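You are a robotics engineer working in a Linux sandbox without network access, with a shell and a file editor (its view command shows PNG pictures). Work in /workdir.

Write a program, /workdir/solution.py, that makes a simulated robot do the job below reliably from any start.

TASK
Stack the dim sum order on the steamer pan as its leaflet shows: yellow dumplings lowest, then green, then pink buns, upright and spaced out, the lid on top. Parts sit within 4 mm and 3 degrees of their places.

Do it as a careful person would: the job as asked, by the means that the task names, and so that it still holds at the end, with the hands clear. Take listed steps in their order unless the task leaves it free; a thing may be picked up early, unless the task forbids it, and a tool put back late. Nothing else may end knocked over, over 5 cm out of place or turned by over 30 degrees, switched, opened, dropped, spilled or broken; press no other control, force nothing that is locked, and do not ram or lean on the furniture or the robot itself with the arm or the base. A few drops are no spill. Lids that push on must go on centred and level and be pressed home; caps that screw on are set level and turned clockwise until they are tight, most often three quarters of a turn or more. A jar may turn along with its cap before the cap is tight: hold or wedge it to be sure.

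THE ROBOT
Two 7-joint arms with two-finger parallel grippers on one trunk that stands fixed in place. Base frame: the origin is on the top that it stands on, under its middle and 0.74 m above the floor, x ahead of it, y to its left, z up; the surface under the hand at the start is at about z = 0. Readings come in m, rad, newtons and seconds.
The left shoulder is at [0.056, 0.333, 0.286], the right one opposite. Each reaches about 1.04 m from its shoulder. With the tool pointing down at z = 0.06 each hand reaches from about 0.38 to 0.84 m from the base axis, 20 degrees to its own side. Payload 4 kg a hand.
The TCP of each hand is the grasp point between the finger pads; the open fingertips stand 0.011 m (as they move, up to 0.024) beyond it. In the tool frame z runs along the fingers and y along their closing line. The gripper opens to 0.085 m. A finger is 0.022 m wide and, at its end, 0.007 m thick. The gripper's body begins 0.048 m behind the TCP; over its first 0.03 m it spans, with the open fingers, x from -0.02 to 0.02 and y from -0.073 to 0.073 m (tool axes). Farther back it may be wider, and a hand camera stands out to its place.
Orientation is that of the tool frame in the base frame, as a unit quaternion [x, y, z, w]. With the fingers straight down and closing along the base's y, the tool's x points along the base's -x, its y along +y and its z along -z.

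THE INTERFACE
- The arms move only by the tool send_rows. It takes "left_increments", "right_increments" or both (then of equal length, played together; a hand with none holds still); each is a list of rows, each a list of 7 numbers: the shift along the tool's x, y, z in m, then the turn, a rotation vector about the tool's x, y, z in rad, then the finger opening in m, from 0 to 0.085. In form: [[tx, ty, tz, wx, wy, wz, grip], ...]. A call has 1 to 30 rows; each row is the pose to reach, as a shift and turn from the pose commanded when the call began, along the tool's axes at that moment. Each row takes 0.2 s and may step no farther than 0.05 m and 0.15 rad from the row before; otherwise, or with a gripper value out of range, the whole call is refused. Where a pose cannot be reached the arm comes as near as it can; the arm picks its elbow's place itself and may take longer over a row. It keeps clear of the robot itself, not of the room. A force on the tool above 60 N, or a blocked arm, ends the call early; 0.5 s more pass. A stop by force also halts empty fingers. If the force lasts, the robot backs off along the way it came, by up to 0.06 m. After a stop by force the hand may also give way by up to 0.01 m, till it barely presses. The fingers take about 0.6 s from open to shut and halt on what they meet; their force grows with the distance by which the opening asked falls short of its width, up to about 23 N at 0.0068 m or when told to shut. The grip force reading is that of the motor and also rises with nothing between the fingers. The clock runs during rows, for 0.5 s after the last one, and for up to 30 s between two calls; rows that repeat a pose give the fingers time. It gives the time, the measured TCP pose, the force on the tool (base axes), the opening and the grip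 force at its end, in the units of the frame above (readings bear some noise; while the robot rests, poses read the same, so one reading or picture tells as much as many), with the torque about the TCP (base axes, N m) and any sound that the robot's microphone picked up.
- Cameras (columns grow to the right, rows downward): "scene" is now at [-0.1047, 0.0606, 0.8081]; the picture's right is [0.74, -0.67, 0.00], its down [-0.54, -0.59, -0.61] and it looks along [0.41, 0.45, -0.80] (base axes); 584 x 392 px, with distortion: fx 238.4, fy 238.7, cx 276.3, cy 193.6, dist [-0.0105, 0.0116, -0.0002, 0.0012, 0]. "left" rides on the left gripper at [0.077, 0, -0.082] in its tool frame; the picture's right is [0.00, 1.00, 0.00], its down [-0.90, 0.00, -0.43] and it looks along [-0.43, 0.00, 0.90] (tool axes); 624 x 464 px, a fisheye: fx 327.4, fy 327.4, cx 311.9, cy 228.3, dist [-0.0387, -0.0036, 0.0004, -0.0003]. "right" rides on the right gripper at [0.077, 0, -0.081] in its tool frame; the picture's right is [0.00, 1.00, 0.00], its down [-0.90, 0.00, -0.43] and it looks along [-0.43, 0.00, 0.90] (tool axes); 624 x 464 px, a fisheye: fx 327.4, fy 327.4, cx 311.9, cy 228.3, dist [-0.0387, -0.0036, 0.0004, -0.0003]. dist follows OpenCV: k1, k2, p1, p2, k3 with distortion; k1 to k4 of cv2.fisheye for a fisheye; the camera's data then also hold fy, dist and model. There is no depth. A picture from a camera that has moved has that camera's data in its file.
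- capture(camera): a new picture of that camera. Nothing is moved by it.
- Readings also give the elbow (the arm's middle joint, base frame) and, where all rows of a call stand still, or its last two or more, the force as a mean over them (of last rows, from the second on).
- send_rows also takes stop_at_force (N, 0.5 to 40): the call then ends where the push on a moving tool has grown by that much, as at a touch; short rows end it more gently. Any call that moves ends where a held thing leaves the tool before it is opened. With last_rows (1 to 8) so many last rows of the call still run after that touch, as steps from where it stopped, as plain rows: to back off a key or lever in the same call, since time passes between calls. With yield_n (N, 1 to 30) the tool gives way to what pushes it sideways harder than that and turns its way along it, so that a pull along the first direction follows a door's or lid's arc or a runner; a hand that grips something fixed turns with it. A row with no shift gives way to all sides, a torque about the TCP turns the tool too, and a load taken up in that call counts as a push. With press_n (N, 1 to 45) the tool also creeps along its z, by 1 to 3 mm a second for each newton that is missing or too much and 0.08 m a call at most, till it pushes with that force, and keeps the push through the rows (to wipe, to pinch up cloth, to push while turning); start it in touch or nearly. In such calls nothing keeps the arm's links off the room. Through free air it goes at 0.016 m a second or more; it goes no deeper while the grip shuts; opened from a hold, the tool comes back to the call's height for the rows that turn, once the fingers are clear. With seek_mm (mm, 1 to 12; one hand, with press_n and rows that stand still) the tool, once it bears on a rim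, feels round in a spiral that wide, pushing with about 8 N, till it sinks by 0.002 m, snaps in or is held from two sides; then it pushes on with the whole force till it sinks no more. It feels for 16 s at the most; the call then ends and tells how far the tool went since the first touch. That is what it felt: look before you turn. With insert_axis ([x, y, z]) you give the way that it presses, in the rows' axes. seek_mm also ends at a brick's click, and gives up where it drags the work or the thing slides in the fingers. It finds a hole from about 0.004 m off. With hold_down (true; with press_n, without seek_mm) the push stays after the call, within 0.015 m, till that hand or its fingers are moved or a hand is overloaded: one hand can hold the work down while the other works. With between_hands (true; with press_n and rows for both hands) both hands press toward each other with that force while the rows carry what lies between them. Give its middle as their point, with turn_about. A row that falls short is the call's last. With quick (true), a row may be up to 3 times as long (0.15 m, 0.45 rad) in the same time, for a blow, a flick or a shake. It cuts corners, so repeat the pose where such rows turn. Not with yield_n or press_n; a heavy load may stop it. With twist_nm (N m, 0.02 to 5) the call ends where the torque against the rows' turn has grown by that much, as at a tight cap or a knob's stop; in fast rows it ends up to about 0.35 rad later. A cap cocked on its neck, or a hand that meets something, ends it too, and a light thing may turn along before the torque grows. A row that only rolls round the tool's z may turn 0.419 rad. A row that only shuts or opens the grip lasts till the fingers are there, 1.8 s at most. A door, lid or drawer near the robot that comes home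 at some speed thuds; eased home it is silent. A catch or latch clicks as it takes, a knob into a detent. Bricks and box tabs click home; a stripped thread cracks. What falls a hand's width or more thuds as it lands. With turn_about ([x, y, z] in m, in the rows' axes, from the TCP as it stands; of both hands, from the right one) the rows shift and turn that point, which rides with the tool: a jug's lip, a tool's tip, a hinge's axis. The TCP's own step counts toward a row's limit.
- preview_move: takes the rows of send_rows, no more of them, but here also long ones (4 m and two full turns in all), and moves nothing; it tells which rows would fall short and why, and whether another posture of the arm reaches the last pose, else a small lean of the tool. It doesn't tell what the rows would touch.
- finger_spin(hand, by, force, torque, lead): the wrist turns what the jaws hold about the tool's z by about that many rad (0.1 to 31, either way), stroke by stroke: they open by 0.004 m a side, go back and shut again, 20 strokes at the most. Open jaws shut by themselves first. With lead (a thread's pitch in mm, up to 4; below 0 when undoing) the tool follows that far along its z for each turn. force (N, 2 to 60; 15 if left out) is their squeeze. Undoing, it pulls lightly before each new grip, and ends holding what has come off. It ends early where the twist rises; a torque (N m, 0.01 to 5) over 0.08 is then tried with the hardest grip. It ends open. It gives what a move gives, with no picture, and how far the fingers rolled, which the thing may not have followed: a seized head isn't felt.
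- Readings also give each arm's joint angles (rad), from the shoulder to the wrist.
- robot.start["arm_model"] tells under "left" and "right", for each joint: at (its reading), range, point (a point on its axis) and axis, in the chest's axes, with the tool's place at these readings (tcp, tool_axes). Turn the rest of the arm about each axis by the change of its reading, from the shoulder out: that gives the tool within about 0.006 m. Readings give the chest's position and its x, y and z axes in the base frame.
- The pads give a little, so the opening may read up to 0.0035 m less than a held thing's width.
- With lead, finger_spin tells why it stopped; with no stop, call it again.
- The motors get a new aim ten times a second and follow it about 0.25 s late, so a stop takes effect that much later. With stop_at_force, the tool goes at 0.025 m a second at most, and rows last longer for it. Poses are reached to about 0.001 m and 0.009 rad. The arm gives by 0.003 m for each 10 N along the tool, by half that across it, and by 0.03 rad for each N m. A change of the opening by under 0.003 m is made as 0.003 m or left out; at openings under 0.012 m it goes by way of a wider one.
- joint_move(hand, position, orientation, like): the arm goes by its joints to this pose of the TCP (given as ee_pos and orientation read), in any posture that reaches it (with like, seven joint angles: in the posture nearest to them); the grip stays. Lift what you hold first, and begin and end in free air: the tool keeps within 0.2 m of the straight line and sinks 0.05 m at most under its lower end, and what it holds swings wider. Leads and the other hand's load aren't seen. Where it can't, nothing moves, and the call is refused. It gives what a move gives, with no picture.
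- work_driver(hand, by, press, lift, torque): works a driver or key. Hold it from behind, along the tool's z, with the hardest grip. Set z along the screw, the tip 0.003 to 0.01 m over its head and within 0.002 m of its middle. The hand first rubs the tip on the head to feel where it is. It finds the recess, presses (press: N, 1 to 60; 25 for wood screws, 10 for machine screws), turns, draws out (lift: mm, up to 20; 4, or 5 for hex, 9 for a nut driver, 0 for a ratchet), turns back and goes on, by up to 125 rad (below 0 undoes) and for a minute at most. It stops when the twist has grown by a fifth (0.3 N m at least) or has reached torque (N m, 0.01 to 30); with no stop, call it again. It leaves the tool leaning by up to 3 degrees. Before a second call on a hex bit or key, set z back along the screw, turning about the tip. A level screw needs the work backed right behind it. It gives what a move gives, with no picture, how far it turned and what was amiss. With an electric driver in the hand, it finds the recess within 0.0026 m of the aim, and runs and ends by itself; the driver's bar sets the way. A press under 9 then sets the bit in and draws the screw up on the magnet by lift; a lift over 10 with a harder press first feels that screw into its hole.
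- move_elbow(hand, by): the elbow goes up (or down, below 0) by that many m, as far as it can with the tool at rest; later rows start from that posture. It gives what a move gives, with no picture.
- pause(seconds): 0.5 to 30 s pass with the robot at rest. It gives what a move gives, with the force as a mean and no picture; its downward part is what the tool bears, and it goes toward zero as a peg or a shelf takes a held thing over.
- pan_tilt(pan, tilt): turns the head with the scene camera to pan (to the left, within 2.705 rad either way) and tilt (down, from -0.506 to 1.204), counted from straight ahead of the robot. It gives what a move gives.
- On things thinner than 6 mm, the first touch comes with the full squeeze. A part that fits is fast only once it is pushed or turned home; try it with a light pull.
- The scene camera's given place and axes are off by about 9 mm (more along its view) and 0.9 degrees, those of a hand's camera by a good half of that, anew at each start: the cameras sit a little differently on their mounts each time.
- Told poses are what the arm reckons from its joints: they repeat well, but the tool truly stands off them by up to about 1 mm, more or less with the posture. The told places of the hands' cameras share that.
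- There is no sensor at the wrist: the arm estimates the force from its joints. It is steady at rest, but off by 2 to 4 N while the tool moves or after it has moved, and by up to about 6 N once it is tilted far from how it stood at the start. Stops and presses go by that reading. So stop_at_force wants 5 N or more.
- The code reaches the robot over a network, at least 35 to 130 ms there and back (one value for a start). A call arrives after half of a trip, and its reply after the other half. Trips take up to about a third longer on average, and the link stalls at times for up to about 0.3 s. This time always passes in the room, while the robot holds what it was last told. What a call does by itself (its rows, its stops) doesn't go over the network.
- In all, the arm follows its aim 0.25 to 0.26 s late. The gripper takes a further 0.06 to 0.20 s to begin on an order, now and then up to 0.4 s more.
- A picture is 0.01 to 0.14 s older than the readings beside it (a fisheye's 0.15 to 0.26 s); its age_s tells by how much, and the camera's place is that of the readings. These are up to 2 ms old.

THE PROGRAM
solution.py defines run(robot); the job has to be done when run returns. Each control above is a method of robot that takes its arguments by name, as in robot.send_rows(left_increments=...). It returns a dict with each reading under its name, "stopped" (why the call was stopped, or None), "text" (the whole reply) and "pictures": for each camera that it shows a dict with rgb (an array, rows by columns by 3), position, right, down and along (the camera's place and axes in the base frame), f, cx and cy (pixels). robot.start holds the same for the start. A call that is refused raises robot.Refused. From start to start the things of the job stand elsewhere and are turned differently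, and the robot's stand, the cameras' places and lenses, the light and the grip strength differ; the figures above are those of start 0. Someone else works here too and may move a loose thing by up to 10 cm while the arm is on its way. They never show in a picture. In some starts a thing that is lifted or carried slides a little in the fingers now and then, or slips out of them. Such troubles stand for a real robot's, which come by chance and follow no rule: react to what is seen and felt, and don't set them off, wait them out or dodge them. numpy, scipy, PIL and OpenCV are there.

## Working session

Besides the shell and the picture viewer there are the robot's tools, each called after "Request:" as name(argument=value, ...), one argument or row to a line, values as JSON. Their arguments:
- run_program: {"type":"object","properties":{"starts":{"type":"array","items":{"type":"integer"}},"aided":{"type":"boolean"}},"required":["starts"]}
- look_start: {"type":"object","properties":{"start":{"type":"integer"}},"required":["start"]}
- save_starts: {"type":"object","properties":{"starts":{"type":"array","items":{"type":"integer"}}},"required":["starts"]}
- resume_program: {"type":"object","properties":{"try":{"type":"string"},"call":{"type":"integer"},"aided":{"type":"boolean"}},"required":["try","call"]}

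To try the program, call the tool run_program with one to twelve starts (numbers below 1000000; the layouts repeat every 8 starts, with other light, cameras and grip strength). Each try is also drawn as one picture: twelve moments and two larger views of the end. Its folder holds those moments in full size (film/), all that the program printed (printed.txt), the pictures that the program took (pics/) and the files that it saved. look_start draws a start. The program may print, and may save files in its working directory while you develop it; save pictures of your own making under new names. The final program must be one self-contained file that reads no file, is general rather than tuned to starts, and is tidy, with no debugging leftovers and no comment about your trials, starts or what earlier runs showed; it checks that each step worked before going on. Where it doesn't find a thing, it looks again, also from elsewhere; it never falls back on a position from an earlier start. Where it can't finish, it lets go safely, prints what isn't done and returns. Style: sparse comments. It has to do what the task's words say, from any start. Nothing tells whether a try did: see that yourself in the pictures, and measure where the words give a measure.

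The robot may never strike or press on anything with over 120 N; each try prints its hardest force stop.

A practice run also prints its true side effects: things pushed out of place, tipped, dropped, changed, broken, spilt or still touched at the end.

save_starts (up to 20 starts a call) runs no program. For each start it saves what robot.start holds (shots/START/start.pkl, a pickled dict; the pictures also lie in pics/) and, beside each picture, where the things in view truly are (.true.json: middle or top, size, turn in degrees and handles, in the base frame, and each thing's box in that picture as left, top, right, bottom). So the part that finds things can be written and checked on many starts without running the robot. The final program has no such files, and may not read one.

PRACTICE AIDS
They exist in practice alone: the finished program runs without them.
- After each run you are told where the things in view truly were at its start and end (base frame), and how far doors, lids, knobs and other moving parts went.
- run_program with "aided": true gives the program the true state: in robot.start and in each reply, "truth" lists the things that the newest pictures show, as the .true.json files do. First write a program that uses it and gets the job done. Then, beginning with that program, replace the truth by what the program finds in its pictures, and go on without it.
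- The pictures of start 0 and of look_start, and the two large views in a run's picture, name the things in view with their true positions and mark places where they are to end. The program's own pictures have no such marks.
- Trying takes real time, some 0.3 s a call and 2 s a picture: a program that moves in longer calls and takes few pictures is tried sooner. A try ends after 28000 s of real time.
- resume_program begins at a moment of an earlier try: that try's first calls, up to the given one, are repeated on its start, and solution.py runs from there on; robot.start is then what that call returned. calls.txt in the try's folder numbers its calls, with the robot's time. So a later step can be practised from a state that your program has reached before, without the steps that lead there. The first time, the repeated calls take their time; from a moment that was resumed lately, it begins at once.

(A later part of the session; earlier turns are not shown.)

```bash
cd /workdir && cat src/j.py
```

```text
HIGH = 0.35
CAMERA = np.array([0.077, 0.0, -0.082])
YAWS = np.radians(np.arange(0, 360, 7.5))


def grid(*values):
    return [v.ravel() for v in np.meshgrid(*values, indexing='ij')]


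class Job:
    def __init__(self, robot):
        self.robot, self.state = robot, dict(robot.start)
        self.arms = [Arm(robot, side, self.state) for side in ('left', 'right')]
        self.arm = None
        self.loose, self.stack = [], []
        self.load = self.origin = None
        self.direction = 0.0
        self.todo = 'the whole order'

    # Moving among the things

    def solids(self, *without):
        return [thing.solid() for thing in self.loose + self.stack if thing not in without]

    def balls(self):
        balls = hand_balls(self.arm.grip)
        return balls if self.load is None else np.concatenate([balls, self.load])

    def outside(self, positions, axes, balls):
        """How far the hand reaches, low down, out of the area that the job's things are seen to fill."""
        solids = np.array(self.solids())
        if not len(solids):
            return np.zeros(len(positions))
        normals = heading(YAWS[::2])[:, :2]
        border = (solids[:, :2] @ normals.T + solids[:, 3:4]).max(0)
        centres = positions[:, None] + balls[:, :3] @ np.swapaxes(axes, -1, -2)
        out = (centres[..., :2] @ normals.T - border).max(-1) + balls[:, 3] - 0.35 * centres[..., 2]
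        return np.maximum(out * (centres[..., 2] - balls[:, 3] < 0.3), 0).max(1)

    def cost(self, positions, axes, balls, solids, room=0.02):
        gap = clearance(positions, axes, balls, solids)
        return (self.arm.strain(positions, axes) + 6 * np.maximum(1 - gap / room, 0) ** 2 + 150 * (gap < 0)
                + (self.outside(positions, axes, balls) / 0.025) ** 2)

    def turning(self, positions, axes):
        now = self.arm.posture(self.arm.position, self.arm.axes)[3]
        return 0.25 * np.abs(self.arm.posture(positions, axes)[3] - now)

    def travel(self, position, axes, step=0.04):
        """Up, across above everything on the way, and down."""
        arm = self.arm
        positions, frames = arm.path(position, axes, 0.015)
        lifts = np.arange(min(position[2], arm.position[2]), 0.5, 0.01)
        needed = min(0.018, *clearance(positions[[0, -1]], frames[[0, -1]], self.balls(), self.solids())) - 0.001
        high = max(position[2], arm.position[2]) >= HIGH - 0.02
        for lift in lifts:
            raised = np.column_stack([positions[:, :2], np.maximum(positions[:, 2], lift)])
            if clearance(raised, frames, self.balls(), self.solids()).min() >= max(needed, 0.008):
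                break
        if high and self.outside(raised, frames, self.balls()).max() > 0 or not self.loose + self.stack:
            lift = max(lift, HIGH - 0.02)
        far = flat(position, arm.position) > 0.03
        arm.go(at(arm.position, max(lift, arm.position[2])), step=step, within=0.008)
        if far and flat(position, arm.shoulder) > flat(arm.position, arm.shoulder):
            arm.raise_elbow()
        if lift > position[2] + 0.002:
            arm.go(at(position, lift), axes, step, within=0.008)
        arm.go(position, axes, step)
        if far:
            arm.raise_elbow()

    def look(self, target, height, twist=None, aside=0.0):
        """A picture of target from about height above it, with open fingers."""
        yaws, tilts, heights = grid(YAWS, np.arange(0, 0.81, 0.1), height + np.array([0, 0.03, 0.06, 0.1]))
        axes = pose(yaws, tilts)
        rays = axes @ [-0.24, aside, 0.97]
        positions = target + rays / rays[:, 2:] * heights[:, None] - axes @ CAMERA
        cost = self.cost(positions, axes, hand_balls(0.085), self.solids()) + 25 * (heights - height)
        cost += 2 * tilts + 8 * np.maximum(tilts - 0.45, 0)
        if twist is None:
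            cost += self.turning(positions, axes)
        else:
            cost += 2 * np.abs(self.arm.posture(positions, axes)[3] - twist)
        best = cost.argmin()
        if cost[best] > 100:
            return None
        if clearance(self.arm.position[None], self.arm.axes[None], hand_balls(0.085), self.solids())[0] < 0.01:
            self.arm.go(self.arm.position + 0.04 * UP, within=0.008)
        self.arm.grip = 0.085
        self.travel(positions[best], axes[best])
        return self.arm.view()

    # Finding the things

    def hints(self):
        """Rough places of the job's things in the head camera's pictures."""
        picture = self.robot.start['pictures']['scene']
        for pan in (0.0, 0.9, -0.9, None):
            view, middle = View(picture), np.array([0.4, 0.0, 0.06])
            rims = [c for shape in (BASKET, PAN) for c in spot_rims(view, shape, middle, 0.75, 0.47, 0.004)]
            if rims:
                food = [c for kind, c in spot_food(view, at(rims[0], TRAY_FLOOR), 0.75, 0.003) if kind is GREEN]
                return [c for c in rims if flat(c, rims[0]) < 0.45] + food
            if pan is not None:
                self.state.update(self.robot.pan_tilt(pan=pan, tilt=0.95))
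                picture = self.robot.capture(camera='scene')['pictures']['scene']
        raise Trouble('no basket or pan is in sight')

    def take_arm(self, arm, places):
        """Swings the other arm away from places and works with this one."""
        other = self.arms[arm is self.arms[0]]
        for each in self.arms:
            each.go(at(each.position, max(HIGH, each.position[2])), within=0.008)
        for angle in np.arange(0.8, 1.7, 0.2):
            spot = at(other.shoulder + 0.42 * heading(other.sign * angle), HIGH + 0.03)
            if all(flat(spot, place) > 0.38 for place in places):
                break
        other.go(spot, level(other.sign * angle), within=0.02)
        other.raise_elbow()
        self.arm = arm

    def note(self, things):
        for thing in things:
            near = 0.025 if isinstance(thing.shape, Dumpling) else 0.1
            if all(flat(thing.centre, part.centre) > 0.08 for part in self.stack):
                self.loose = [old for old in self.loose if isinstance(old.shape, Dumpling) != (near < 0.1)
                              or flat(old.centre, thing.centre) > near] + [thing]

    def note_view(self, view):
        """Notes what lies below the camera, well in view."""
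        half = min(0.9 * view.position[2], 0.36)
        self.note(find_parts(view, view.position, half) + find_food(view, at(view.position, TRAY_FLOOR), half))

    def of_kind(self, shape):
        return [thing for thing in self.loose if thing.shape is shape]

    def search(self, wanted, places):
        """Looks down from above places, then farther around, until so many of each shape are known."""
        places, seen = [at(p, 0.05) for p in places], []
        middle = np.mean(places, axis=0)
        places += [middle + r * heading(a) for r in (0.2, 0.36) for a in YAWS[::6]]
        for place in places:
            if all(len(self.of_kind(shape)) >= count for shape, count in wanted.items()):
                return
            if all(flat(place, old) > 0.12 for old in seen) and place[0] > 0.1:
                view = self.look(place, 0.39)
                seen.append(place)
                if view:
                    self.note_view(view)
        missing = [shape.name for shape, count in wanted.items() if len(self.of_kind(shape)) < count]
        if missing:
            raise Trouble('not found: ' + ', '.join(missing))

    def tune_camera(self, place):
        """Finds the hand camera's mount from pictures of the rims near place."""
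        for _ in range(2):
            views = [self.look(at(place, 0.05), 0.39)]
            parts = find_parts(views[0], place, 0.35, least=0.25) if views[0] else []
            if not parts:
                raise Trouble('no rim is in sight of the hand')
            self.note(parts)
            middle = np.mean([part.centre for part in parts], axis=0)
            target = min(parts, key=lambda part: flat(part.centre, middle) - 0.2 * (part.shape is PAN)).centre
            way = 1 if self.arm.posture(self.arm.position, self.arm.axes)[3] > 0 else -1
            for height, twist, aside in ((0.16, 1.9, 0), (0.22, 0, 0.6), (0.22, 0, -0.6), (0.16, -1.9, 0)):
                views.append(self.look(target, height, way * twist, aside))
            views = [view for view in views if view]
            self.arm.mount = calibrate(views)
            if self.arm.mount is not None:
                self.loose = []
                for view in views:
                    view.set_mount(self.arm.mount)
                    self.note_view(view)
                return
        raise Trouble('the hand camera could not be tuned')

    def survey(self):
        hints = self.hints()
        middle = (np.min(hints, axis=0) + np.max(hints, axis=0)) / 2
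        self.take_arm(min(self.arms, key=lambda arm: max(flat(arm.shoulder, c) for c in hints)), hints)
        self.tune_camera(middle)
        wanted = {PAN: 1, BASKET: len(ORDER), LID: 1, **{kind: len(slots) for kind, slots in ORDER}}
        self.search(wanted, sorted(hints, key=lambda c: -flat(c, middle)))
        # The slats lie along the board, whose x runs from the baskets to the food.
        yaws = np.array([basket.yaw for basket in self.of_kind(BASKET)])
        yaw = yaws[np.abs(wrap(yaws[:, None] - yaws, np.pi)).sum(1).argmin()]
        yaw += np.median(wrap(yaws - yaw, np.pi))
        way = (np.mean([t.centre for t in self.loose if isinstance(t.shape, Dumpling)], axis=0)
               - np.mean([t.centre for t in self.of_kind(BASKET)], axis=0))
        self.direction = yaw if way @ heading(yaw) > 0 else yaw + np.pi
        pan = self.of_kind(PAN)[0]
        self.loose.remove(pan)
        self.stack = [pan]

    def find_top(self, view, half, trust=0.3):
        """Measures the top of the stack anew; tells whether it was seen."""
        top = self.stack[-1]
        guesses = [top.centre] + spot_rims(view, top.shape, top.centre, half)
        for guess in guesses:
            fit = Fit(view, top.shape, guess)
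            if fit.support > 0.6 and fit.visible > 0.3:
                shift = (fit.centre - top.centre) * (trust if flat(fit.centre, top.centre) < 0.0025 else 1)
                for thing in self.stack:
                    thing.centre = thing.centre + shift
                return True
        return False

    def look_at_stack(self):
        for height in (0.19, 0.3):
            view = self.look(self.stack[-1].centre, height)
            old = self.stack[-1].centre
            if view and self.find_top(view, 0.13, 0.6):
                if flat(old, self.stack[-1].centre) < 0.02 and height < 0.2:
                    return view
                view = self.look(self.stack[-1].centre, 0.19)
                if view and self.find_top(view, 0.03, 0.6):
                    return view
        raise Trouble('the stack is not in sight')

    # Baskets and lid

    def seat(self, shape):
        """Where the next part's rim belongs: on the top one, as near the pan's axis as the nesting allows."""
        top = self.stack[-1].centre
        inward = at(self.stack[0].centre - top, 0)
        return top + inward * min(1, 0.001 / (np.linalg.norm(inward) + 1e-9)) + (shape.below - NEST) * UP

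    def locate_part(self, shape):
        """The next loose part of this shape, freshly measured."""
        for _ in range(4):
            self.search({shape: 1}, [self.stack[0].centre])
            old = min(self.of_kind(shape), key=lambda thing: flat(thing.centre, self.stack[0].centre))
            view = self.look(old.centre, 0.2)
            self.loose.remove(old)
            found = find_parts(view, old.centre, 0.14, (shape,)) if view else []
            self.note(found)
            for thing in found:
                if thing in self.loose and flat(thing.centre, old.centre) < 0.03:
                    return thing
        raise Trouble(f'no {shape.name} stays in sight')

    def grasps(self, part):
        """Tool poses that pinch a basket's wall or the lid's handle, and the opening to come with."""
        if part.shape is LID:
            axes = part.axes @ level(part.yaw + np.array([0, np.pi]))
            return np.stack([part.centre + part.axes @ [0, 0, 0.0425]] * 2), axes, 0.04
        yaws, sides = grid(YAWS, np.array([-1, 1]))
        axes = part.axes @ level(yaws)
        return part.centre + axes[:, :, 1] * sides[:, None] * WALL_RADIUS + 0.002 * axes[:, :, 2], axes, 0.03

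    def setting(self, part, positions, axes):
        """Tool poses that put part, as held in the given poses, on its seat."""
        change = turn(wrap(self.direction - part.yaw, np.pi) * UP) @ turn(swing(part.axes[:, 2], UP))
        return self.seat(part.shape) + (positions - part.centre) @ change.T, change @ axes

    def hovers(self, part, position, axes):
        """Poses beside a setting pose from which the camera sees the stack past the held part."""
        offset = (part.centre - self.arm.position) @ self.arm.axes
        sides = [np.sign(offset[1])] if part.shape is BASKET else [1, -1]
        return np.array([position + axes @ [-0.045, 0.12 * side, 0] + 0.04 * UP for side in sides])

    def pick_part(self, part):
        """Pinches part; gives its fit as seen in the hand, or None if it is not there."""
        arm = self.arm
        positions, axes, opening = self.grasps(part)
        ends, end_axes = self.setting(part, positions, axes)
        balls = hand_balls(opening)
        below = [thing for thing in self.stack if flat(thing.centre, part.centre) < 0.05]
        cost = self.cost(positions, axes, balls, self.solids(part, *below)) + self.turning(positions, axes)
        cost += arm.strain(ends + 0.04 * UP, end_axes) + arm.strain(positions + 0.08 * UP, axes)
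        cost += 6 * np.linalg.norm((positions - self.stack[0].centre)[:, :2], axis=1)
        best = cost.argmin()
        if cost[best] > 100:
            raise Trouble(f'the {part.shape.name} cannot be reached')
        position, axes = positions[best], axes[best]
        arm.grip = opening
        self.travel(position + 0.045 * UP, axes)
        check = measure_part(arm.view(), part.shape, part.centre, axes=part.axes, least=0.45)
        if not check or flat(check.centre, part.centre) > 0.004:
            return None
        if arm.touch(position, 12, 0.005) and np.linalg.norm(position - arm.position) > 0.004:
            arm.go(arm.position + 0.05 * UP)
            return None
        arm.go(position, axes)
        arm.set_grip(0.0, 3)
        view = arm.view()
        resting, held = (measure_part(view, part.shape, part.centre, loose, part.axes, least=0.45)
                         for loose in (False, True))
        if not (resting and held and 0.003 < arm.reading('opening') < 0.016):
            arm.set_grip(opening)
            arm.go(arm.position + 0.05 * UP)
            return None
        self.origin = arm.position, arm.axes, opening
        turned = wrap(resting.yaw - part.yaw, np.pi / 2)
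        part.centre = arm.position + turn(turned * UP) @ (part.centre - arm.position)
        part.yaw += turned
        held.yaw = part.yaw + wrap(held.yaw - part.yaw, np.pi / 2)
        return held

    def carry_part(self, part, first):
        """Brings the held part to the stack and seats it; tells whether it stayed in the hand."""
        arm, shape = self.arm, part.shape
        period = np.pi if shape is BASKET else np.pi / 2

        def in_tool(thing):
            return (thing.centre - arm.position) @ arm.axes, arm.axes.T @ thing.axes, arm.axes.T @ heading(thing.yaw)

        def in_base(centre, axes, line):
            return Thing(shape, arm.position + arm.axes @ centre, bearing(arm.axes @ line), arm.axes @ axes)

        known, seen = in_tool(part), in_tool(first)
        now = known
        ring = np.concatenate([(shape.radius - 0.01) * heading(YAWS[::3]), [[0, 0, 0]]]) - (shape.below - 0.01) * UP
        self.load = np.column_stack([known[0] + ring @ known[1].T, np.full(len(ring), 0.01)])
        arm.go(arm.position + 0.03 * UP, step=0.012, within=0.004)
        for attempt in range(4):
            held = in_base(*now)
            position, axes = self.setting(held, arm.position, arm.axes)
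            hovers = self.hovers(held, position, axes)
            hovers = np.concatenate([hovers + lift * UP for lift in (0, 0.02, 0.04, 0.06)])
            cost = self.cost(hovers, np.stack([axes] * len(hovers)), self.balls(), self.solids())
            self.travel(hovers[(cost + 10 * hovers[:, 2]).argmin()], axes, 0.03)
            view = arm.view()
            expected = in_base(*now)
            last = measure_part(view, shape, expected.centre, True, expected.axes, (0.012, 0.006, 0.003, 0.0012), 0.45)
            if arm.reading('opening') < 0.002 or last is None:
                return False
            # The two fits in the hand share their bias, so their difference is how the part slid.
            last.yaw = expected.yaw + wrap(last.yaw - expected.yaw, period)
            centre, frame, line = in_tool(last)
            slide = turn(swing(seen[1][:, 2], frame[:, 2]))
            now = known[0] + centre - seen[0], slide @ known[1], turn(swing(seen[2], line)) @ known[2]
            view.hide_part(last)
            before = self.stack[-1].centre
            if not self.find_top(view, 0.13):
                continue
            if flat(before, self.stack[-1].centre) > 0.015:
                continue
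            position, axes = self.setting(in_base(*now), arm.position, arm.axes)
            self.travel(position + 0.027 * UP, axes, 0.025)
            arm.go(position + 0.011 * UP, axes, 0.008, within=0.0006)
            arm.touch(position - 0.003 * UP, 6)
            if arm.position[2] < position[2] + 0.0045 or attempt == 3:
                return True
            arm.go(position + 0.03 * UP, axes, 0.012)
        raise Trouble('the stack is not in sight')

    def stack_part(self, shape):
        part = None
        for attempt in range(8):
            part = part or self.locate_part(shape)
            first = self.pick_part(part)
            if first:
                self.loose = [thing for thing in self.loose if thing is not part]
                placed = self.carry_part(part, first)
                self.load = self.origin = None
                self.arm.set_grip(0.022 if shape is BASKET else 0.03, 3)
                self.arm.go(self.arm.position + 0.045 * UP, step=0.02, within=0.004)
                if not placed:
                    part = None
                    continue
            elif flat(part.centre, self.stack[0].centre) > 0.05:
                part = None
                continue
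            seat = self.seat(shape)
            self.loose = [thing for thing in self.loose if thing is not part] + [Thing(shape, seat)]
            view = self.look(seat, 0.19)
            self.loose.pop()
            part = measure_part(view, shape, seat, True, reaches=(0.012, 0.006, 0.003, 0.0012)) if view else None
            if part is None:
                continue
            if abs(part.centre[2] - seat[2]) < 0.0035 and part.axes[2, 2] > np.cos(0.04):
                part = measure_part(view, shape, at(part.centre, seat[2])) or part
                slack = 1 + 0.1 * attempt
                if (flat(part.centre, self.stack[0].centre) < min(0.0023 * slack, 0.0035)
                        and abs(wrap(part.yaw - self.direction, np.pi)) < np.radians(1.5 * slack)):
                    self.stack.append(part)
                    return
            self.loose.append(part)
        raise Trouble(f'the {shape.name} does not sit in its place')

    # Dumplings

    def slots(self, angles):
        middle = at((self.stack[0].centre + self.stack[-1].centre) / 2, self.stack[-1].centre[2] - SLATS_BELOW_RIM)
        return middle + SLOT_RADIUS * heading(self.direction + np.radians(angles))

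    def basket_solids(self, inside):
        top = self.stack[-1].centre
        wall = [top[0], top[1], 0.067, 0.076, top[2]]
        return [thing.solid() for thing in self.loose + inside] + [wall]

    def pinch(self, kind, foot, axes, drop=0.0):
        """TCP positions that hold a dumpling with the fingertips just above its foot."""
        along = axes[..., 2]
        middle, upright = 0.45 * kind.height, -along[..., 2:]
        tip = 0.0035 + 0.011 * np.sqrt(1 - np.minimum(upright, 1) ** 2)
        return foot + (middle + drop) * UP + along * ((middle - tip) / upright - fingertip(kind.width))

    def plan_dumpling(self, food, slots, inside):
        """The tool's axes at the pick and at the set-down, and the slot's index, with the least cost."""
        kind, tilts = food.shape, np.arange(0, 0.51, 0.05)
        yaws, leans = grid(YAWS, tilts)
        axes = pose(yaws, leans)
        others = [thing for thing in inside if thing is not food]
        around = self.basket_solids(others) if food in inside else self.solids(food)
        picks = self.pinch(kind, food.centre, axes)
        pick = self.cost(picks, axes, hand_balls(kind.width + 0.012), around, 0.008) + self.turning(picks, axes)
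        pick = (pick + self.arm.strain(picks + 0.07 * UP, axes)).reshape(len(YAWS), -1)
        places = []
        for slot in slots:
            sets = self.pinch(kind, slot, axes)
            cost = self.cost(sets, axes, hand_balls(kind.width + 0.008), self.basket_solids(others), 0.008)
            places.append(cost + self.arm.strain(sets + 0.07 * UP, axes) + 0.5 * self.turning(sets, axes))
        place = np.reshape(places, (-1, len(tilts)))
        total = pick.min(0) + place.min(0) + 5 * tilts
        best = total.argmin()
        if total[best] > 100:
            raise Trouble(f'a {kind.name} dumpling cannot be reached')
        index, yaw = divmod(place[:, best].argmin(), len(YAWS))
        return pose(YAWS[pick[:, best].argmin()], tilts[best]), pose(YAWS[yaw], tilts[best]), index

    def holds(self, view, kind, grip):
        """Whether the picture shows the dumpling between the fingers."""
        foot = self.arm.position + self.arm.axes @ grip[0]
        for slid in (0, 0.005, 0.01):
            fit = Fit(view, kind, foot - slid * UP, (0.005, 0.003, 0.0015), self.arm.axes @ grip[1])
            if fit.support > 0.42 and flat(fit.centre, foot) < 0.012:
                return True
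        return False

    def move_dumpling(self, food, angles, inside, squeeze):
        """Takes food to the best of these slots; tells how it went."""
        arm, kind = self.arm, food.shape
        axes, end_axes, index = self.plan_dumpling(food, self.slots(angles), inside)
        arm.grip = kind.width + 0.012
        rise = 0.075 if food in inside else 0.06
        self.travel(self.pinch(kind, food.centre, axes) + rise * UP, axes)
        view = arm.view()
        fit = Fit(view, kind, food.centre, (0.005, 0.003, 0.0015))
        if food not in inside:
            self.loose.remove(food)
            self.note(find_food(view, food.centre, 0.13))
        if fit.support < 0.5 or flat(fit.centre, food.centre) > 0.006:
            return 'moved'
        self.loose = [thing for thing in self.loose if flat(thing.centre, fit.centre) > 0.02]
        position = self.pinch(kind, fit.centre, axes)
        entry = position - axes[:, 2] * (kind.height + 0.002)
        arm.go(entry, axes, 0.02, within=0.003)
        check = Fit(arm.view(), kind, fit.centre, (0.005, 0.003, 0.0015))
        if check.support < 0.42 or flat(check.centre, fit.centre) > 0.004:
            arm.go(entry + 0.03 * UP, within=0.004)
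            self.loose += [] if food in inside else [Thing(kind, fit.centre)]
            return 'moved'
        arm.go(position, axes, 0.012, within=0.0007)
        arm.set_grip(kind.width + 0.0025)
        arm.set_grip(kind.width - squeeze)
        self.origin = position, axes, kind.width + 0.012
        grip = (fit.centre - arm.position) @ arm.axes * [1, 0, 1], arm.axes.T
        arm.go(position + (rise - 0.01) * UP, axes, 0.012, within=0.004)
        if not self.holds(arm.view(), kind, grip):
            self.loose += [] if food in inside else [Thing(kind, fit.centre)]
            return 'missed'
        self.load = np.array([[*(grip[0] + grip[1] @ UP * kind.radius), kind.radius]])
        for _ in range(3):
            slot = self.slots(angles)[index]
            self.travel(slot - end_axes @ grip[0] + 0.068 * UP, end_axes, 0.03)
            view = arm.view()
            if not self.holds(view, kind, grip):
                return 'lost'
            if self.find_top(view, 0.13) and flat(slot, self.slots(angles)[index]) < 0.005:
                break
        position = self.slots(angles)[index] - end_axes @ grip[0] + 0.0008 * UP
        arm.go(position - end_axes[:, 2] * 0.012, end_axes, 0.015, within=0.0007)
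        arm.go(position, end_axes, 0.005, within=0.001)
        arm.set_grip(kind.width + 0.008)
        arm.go(position - end_axes[:, 2] * 0.012 + 0.055 * UP, end_axes, 0.015, within=0.004)
        return 'set'

    def fill(self, kind, angles):
        angles, squeeze, inside = np.array(angles), 0.002, []
        for _ in range(3 * len(angles) + 8):
            slots = self.slots(angles)
            gaps = np.array([[flat(food.centre, slot) for slot in slots] for food in inside]).reshape(-1, len(slots))
            free = ~(gaps < 0.0023).any(0)
            if not free.any():
                return
            strays = [food for food, gap in zip(inside, gaps) if gap.min() >= 0.0023]
            if strays:
                food = strays[0]
                free = np.arange(len(slots)) == np.argmin([flat(food.centre, s) for s in slots] + 1.0 * ~free)
            else:
                self.search({kind: 1}, [thing.centre for thing in self.loose] + [slots[0]])
                food = max(self.of_kind(kind), key=lambda thing: flat(thing.centre, self.arm.shoulder))
            outcome = self.move_dumpling(food, angles[free], inside, squeeze)
            self.load = self.origin = None
            squeeze = min(squeeze + 0.001 * (outcome == 'missed'), 0.004)
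            if outcome in ('set', 'lost') or strays:
                view = self.look_at_stack()
                guesses = [(kind, slot) for slot in self.slots(angles)]
                inside = find_food(view, self.stack[-1].centre - SLATS_BELOW_RIM * UP, 0.07, guesses)
                inside = [thing for thing in inside if flat(thing.centre, self.stack[-1].centre) < 0.06]
        raise Trouble(f'the {kind.name} dumplings are not all in their places')

    # The whole job

    def work(self):
        self.survey()
        for number, (kind, angles) in enumerate(ORDER, 1):
            self.todo = f'basket {number} and all above it'
            self.stack_part(BASKET)
            self.todo = f'the {kind.name} dumplings and all above them'
            self.fill(kind, angles)
        self.todo = 'the lid'
        self.stack_part(LID)

    def withdraw(self):
        """Puts back what the hand still holds and raises it."""
        if self.origin:
            position, axes, opening = self.origin
            self.travel(position + 0.03 * UP, axes, 0.025)
            self.arm.touch(position, 6)
            self.arm.set_grip(opening)
        if self.arm:
            self.arm.go(at(self.arm.position, max(self.arm.position[2], HIGH)), within=0.02)


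def run(robot):
    job = Job(robot)
    try:
        job.work()
        print('The order is stacked.')
    except (Trouble, robot.Refused) as trouble:
        print(f'Not done: {job.todo} ({trouble}).')
    try:
        job.withdraw()
    except (Trouble, robot.Refused):
        print('The hand could not be raised.')
```

```bash
cd /workdir && cat src/v0.py src/v1.py
```

```text
import cv2
import numpy as np
from scipy.ndimage import gaussian_filter1d, map_coordinates
from scipy.optimize import least_squares
from scipy.spatial.transform import Rotation

UP = np.array([0.0, 0.0, 1.0])


def wrap(angle, period=2 * np.pi):
    return (angle + period / 2) % period - period / 2


def heading(angle):
    angle = np.asarray(angle, float)
    return np.stack([np.cos(angle), np.sin(angle), np.zeros_like(angle)], -1)


def bearing(vector):
    return float(np.arctan2(vector[1], vector[0]))


def flat(a, b):
    return float(np.hypot(a[0] - b[0], a[1] - b[1]))


def at(point, z):
    return np.array([point[0], point[1], z], float)


def turn(vector):
    return Rotation.from_rotvec(vector).as_matrix()


class View:
    """A picture, with its camera's model and the part of it that the gripper leaves free."""

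    def __init__(self, picture, gain=None, mount=None):
        self.picture = picture
        rgb = np.asarray(picture['rgb'], np.float32)
        self.gain = self.grey_balance(rgb) if gain is None else gain
        self.rgb = np.minimum(rgb * self.gain, 255 * self.gain.min()).astype(np.float32)
        self.fisheye = picture.get('model') == 'fisheye'
        self.dist = np.array([*picture.get('dist', []), 0, 0, 0, 0, 0], float)
        self.focal = np.array([picture['f'], picture.get('fy', picture['f'])])
        self.middle = np.array([picture['cx'], picture['cy']])
        self.free = np.ones(rgb.shape[:2], np.uint8)
        if self.fisheye:
            v, u = np.indices(self.free.shape)
            self.free[np.hypot(u - self.middle[0], v - self.middle[1]) > 0.97 * self.focal[0]] = 0
        self.set_mount(np.zeros(6) if mount is None else mount)

    @staticmethod
    def grey_balance(rgb):
        pixels = cv2.blur(rgb, (5, 5))[::4, ::4].reshape(-1, 3)
        pixels = pixels[(pixels.min(1) > 45) & (pixels.max(1) < 240)]
        gain = np.ones(3, np.float32)
        for spread in (0.3, 0.15, 0.08):
            scaled = pixels * gain
            grey = pixels[np.ptp(scaled, axis=1) < spread * scaled.max(1)]
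            if len(grey) > 100:
                gain = np.median(grey.mean(1, keepdims=True) / grey, axis=0)
        return gain.astype(np.float32)

    def set_mount(self, mount):
        axes = np.column_stack([self.picture[k] for k in ('right', 'down', 'along')])
        self.position = np.asarray(self.picture['position']) + axes @ mount[:3]
        self.axes = axes @ turn(mount[3:])

    def project(self, points):
        x, y, z = np.moveaxis((points - self.position) @ self.axes, -1, 0)
        k = self.dist
        if self.fisheye:
            r = np.hypot(x, y) + 1e-12
            t = np.minimum(np.arctan2(r, z), 1.5)
            s = t * np.polyval([k[3], k[2], k[1], k[0], 1], t * t) / r
            u, v = x * s, y * s
        else:
            x, y = x / np.maximum(z, 1e-3), y / np.maximum(z, 1e-3)
            q = np.minimum(x * x + y * y, 4)
            s = np.polyval([k[4], k[1], k[0], 1], q)
            u = x * s + 2 * k[2] * x * y + k[3] * (q + 2 * x * x)
            v = y * s + 2 * k[3] * x * y + k[2] * (q + 2 * y * y)
        return np.stack([u, v], -1) * self.focal + self.middle

    def rays(self, pixels):
        m = (np.asarray(pixels, float) - self.middle) / self.focal
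        r = np.linalg.norm(m, axis=-1, keepdims=True) + 1e-12
        k = self.dist
        terms = [k[3], k[2], k[1], k[0], 1] if self.fisheye else [k[4], k[1], k[0], 1]
        t = r
        for _ in range(6):
            t = r / np.polyval(terms, t * t)
        t = t if self.fisheye else np.arctan(t)
        return np.concatenate([m / r * np.sin(t), np.cos(t)], -1) @ self.axes.T

    def on_plane(self, pixels, z):
        ray = self.rays(pixels)
        return self.position + ray * (z - self.position[2]) / np.minimum(ray[..., 2:], -1e-3)

    def read(self, pixels):
        grid = np.asarray(pixels, np.float32).reshape(pixels.shape[0], -1, 2)
        colour = cv2.remap(self.rgb, grid, None, cv2.INTER_LINEAR, borderMode=cv2.BORDER_REPLICATE)
        free = cv2.remap(self.free, grid, None, cv2.INTER_NEAREST)
        return colour.reshape(*pixels.shape[:-1], 3), free.reshape(pixels.shape[:-1]) > 0

    def sample(self, points):
        return self.read(self.project(points))

    def plan(self, centre, half, step):
        """The picture as seen from above on the level of centre: rows run along y, columns along x."""
        ticks = np.arange(-round(half / step), round(half / step) + 1) * step
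        points = centre + np.stack([*np.meshgrid(ticks, ticks), np.zeros((len(ticks),) * 2)], -1)
        return (points, *self.sample(points))

    def hide_fingers(self, position, axes, opening):
        gap = opening / 2
        tip = 0.025 - 0.012 * (opening / 0.085) ** 2
        for side in (1, -1):
            for sections in (((tip, gap, gap + 0.008, 0.012), (tip - 0.04, gap, gap + 0.015, 0.013)),
                             ((tip - 0.04, gap, gap + 0.02, 0.015), (-0.055, gap / 2, 0.05 + gap / 2, 0.02))):
                corners = [[x, side * y, z] for z, inner, outer, width in sections
                           for x in (-width, width) for y in np.linspace(inner, outer, 4)]
                pixels = self.project(position + np.array(corners) @ axes.T).astype(np.int32)
                cv2.fillConvexPoly(self.free, cv2.convexHull(pixels), 0)
        self.free = cv2.erode(self.free, np.ones((7, 7), np.uint8))

    def hide_part(self, part):
        ring = (part.shape.radius + 0.002) * heading(np.linspace(0, 2 * np.pi, 48))
        local = np.concatenate([ring, ring - part.shape.below * UP])
        pixels = self.project(part.centre + local @ part.axes.T).astype(np.int32)
        cv2.fillConvexPoly(self.free, cv2.convexHull(pixels), 0)


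# Weights of red, green and blue that fall across an edge, from the thing to what is behind it.
LIGHT = np.array([0.5, 0.5, 0.0])
BAMBOO = np.array([[1.0, 0.0, -0.75], LIGHT])
YELLOWNESS = np.array([0.3, 0.3, -1.0])
GREENNESS = np.array([-0.625, 1.0, -0.375])
FILLING = np.array([0.2, -0.9, 0.8])


class Rim:
    """A round part that reaches below and above its rim, with the rim's edges (radius, rise, channel, sign)."""

    def __init__(self, name, below, above, *circles):
        self.name, self.below, self.above, self.circles = name, below, above, circles
        self.radius = circles[0][0]

    def contours(self, view, centre, axes):
        out = heading(np.linspace(0, 2 * np.pi, 120, endpoint=False))
        for radius, rise, channel, sign in self.circles:
            local = radius * out + rise * UP
            points = centre + local @ axes.T
            tangent = view.project(points + 1e-3 * np.cross(UP, out) @ axes.T) - view.project(points)
            yield local, sign * tangent[:, ::-1] * [-1, 1] / np.linalg.norm(tangent, axis=1, keepdims=True), channel


class Dumpling:
    """A round body of this least width: its outline, then its top marks, each a channel and a profile (r, z in mm)."""

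    def __init__(self, name, width, *bodies):
        self.name, self.width = name, width
        out = heading(np.linspace(0, 2 * np.pi, 72, endpoint=False))
        self.bodies = [(channel, np.concatenate([r * out + z * UP for r, z in profile]) / 1000)
                       for channel, profile in bodies]
        self.radius, _, self.height = self.bodies[0][1].max(0)

    def contours(self, view, centre, axes):
        for channel, skin in self.bodies:
            count = 48 if skin.max(0)[0] > 0.01 else 20
            normal = heading(np.linspace(0, 2 * np.pi, count, endpoint=False))[:, :2]
            yield skin[np.argmax(normal @ view.project(centre + skin @ axes.T).T, axis=1)], normal, channel


def trace(view, shape, centre, axes, reach):
    """Edges near the shape's contours: model points, pixels, normals, and how many points lay in view."""
    found, visible, total = [], [], 0
    for index, (local, normal, channel) in enumerate(shape.contours(view, centre, axes)):
        points = centre + local @ axes.T
        pixels = view.project(points)
        span = np.maximum(reach * view.focal[0] / np.linalg.norm(points - view.position, axis=1), 2.0)
        steps = np.arange(-np.ceil(span.max()) - 3, np.ceil(span.max()) + 3.1, 0.5)
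        colour, free = view.read(pixels[:, None] + steps[:, None] * normal[:, None])
        level = colour.max(2).mean(1, keepdims=True) + 30
        fall = (-2 * gaussian_filter1d(colour @ np.atleast_2d(channel).T, 2.0, axis=1, order=1)).max(2) / level
        near = np.abs(steps) <= span[:, None]
        peak = (fall >= np.roll(fall, 1, 1)) & (fall > np.roll(fall, -1, 1)) & near & free
        score = np.where(peak, np.minimum(fall, 0.06) * (1 - 0.5 * np.abs(steps) / span[:, None]), 0)
        rows, best = np.arange(len(points)), np.clip(score.argmax(1), 1, len(steps) - 2)
        a, b, c = (fall[rows, best + i] for i in (-1, 0, 1))
        offset = steps[best] + 0.25 * (a - c) / np.minimum(a - 2 * b + c, -1e-9)
        seen = free[:, np.abs(steps) <= 2].all(1)
        good = seen & peak[rows, best] & (b > 0.008)
        found.append(np.column_stack([local, pixels + offset[:, None] * normal, normal, 0 * b + index])[good])
        visible.append(seen.sum())
        total += len(seen)
    return np.concatenate(found), np.array(visible), total


def misfit(view, edges, centre, axes):
    return np.sum((view.project(centre + edges[:, :3] @ axes.T) - edges[:, 3:5]) * edges[:, 5:7], axis=1)


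class Fit:
    """The place of a shape in one picture. With loose, its height and lean are found as well."""

    def __init__(self, view, shape, centre, reaches=(0.004, 0.002, 0.0012), axes=np.eye(3), loose=False):
        self.view, self.shape, self.centre, self.axes = view, shape, np.array(centre, float), axes
        self.support = self.marks = self.visible = 0.0
        for reach in reaches:
            self.edges, visible, total = trace(view, shape, self.centre, self.axes, reach)
            if len(self.edges) < 12:
                self.support = self.marks = 0.0
                return
            scale = view.focal[0] / np.linalg.norm(self.centre - view.position)
            start = np.zeros(5 if loose else 2)
            x = least_squares(self.residual, start, loss='cauchy', f_scale=max(0.5, 0.3 * reach * scale),
                              xtol=1e-3, ftol=1e-4).x
            self.centre, self.axes = self.moved(x)
            close = np.abs(misfit(view, self.edges, self.centre, self.axes)) < max(1.0, 0.0009 * scale)
            self.support, self.visible = close.sum() / visible.sum(), visible.sum() / total
            self.marks = np.sum(close & (self.edges[:, 7] > 0)) / max(visible[1:].sum(), 10)
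        self.edges = self.edges[close]

    def moved(self, x):
        x = np.append(x, np.zeros(5 - len(x)))
        return self.centre + x[:3] / 1000, turn([x[3] / 100, x[4] / 100, 0]) @ self.axes

    def residual(self, x):
        return np.append(misfit(self.view, self.edges, *self.moved(x)), 0.1 * x[2:])
```

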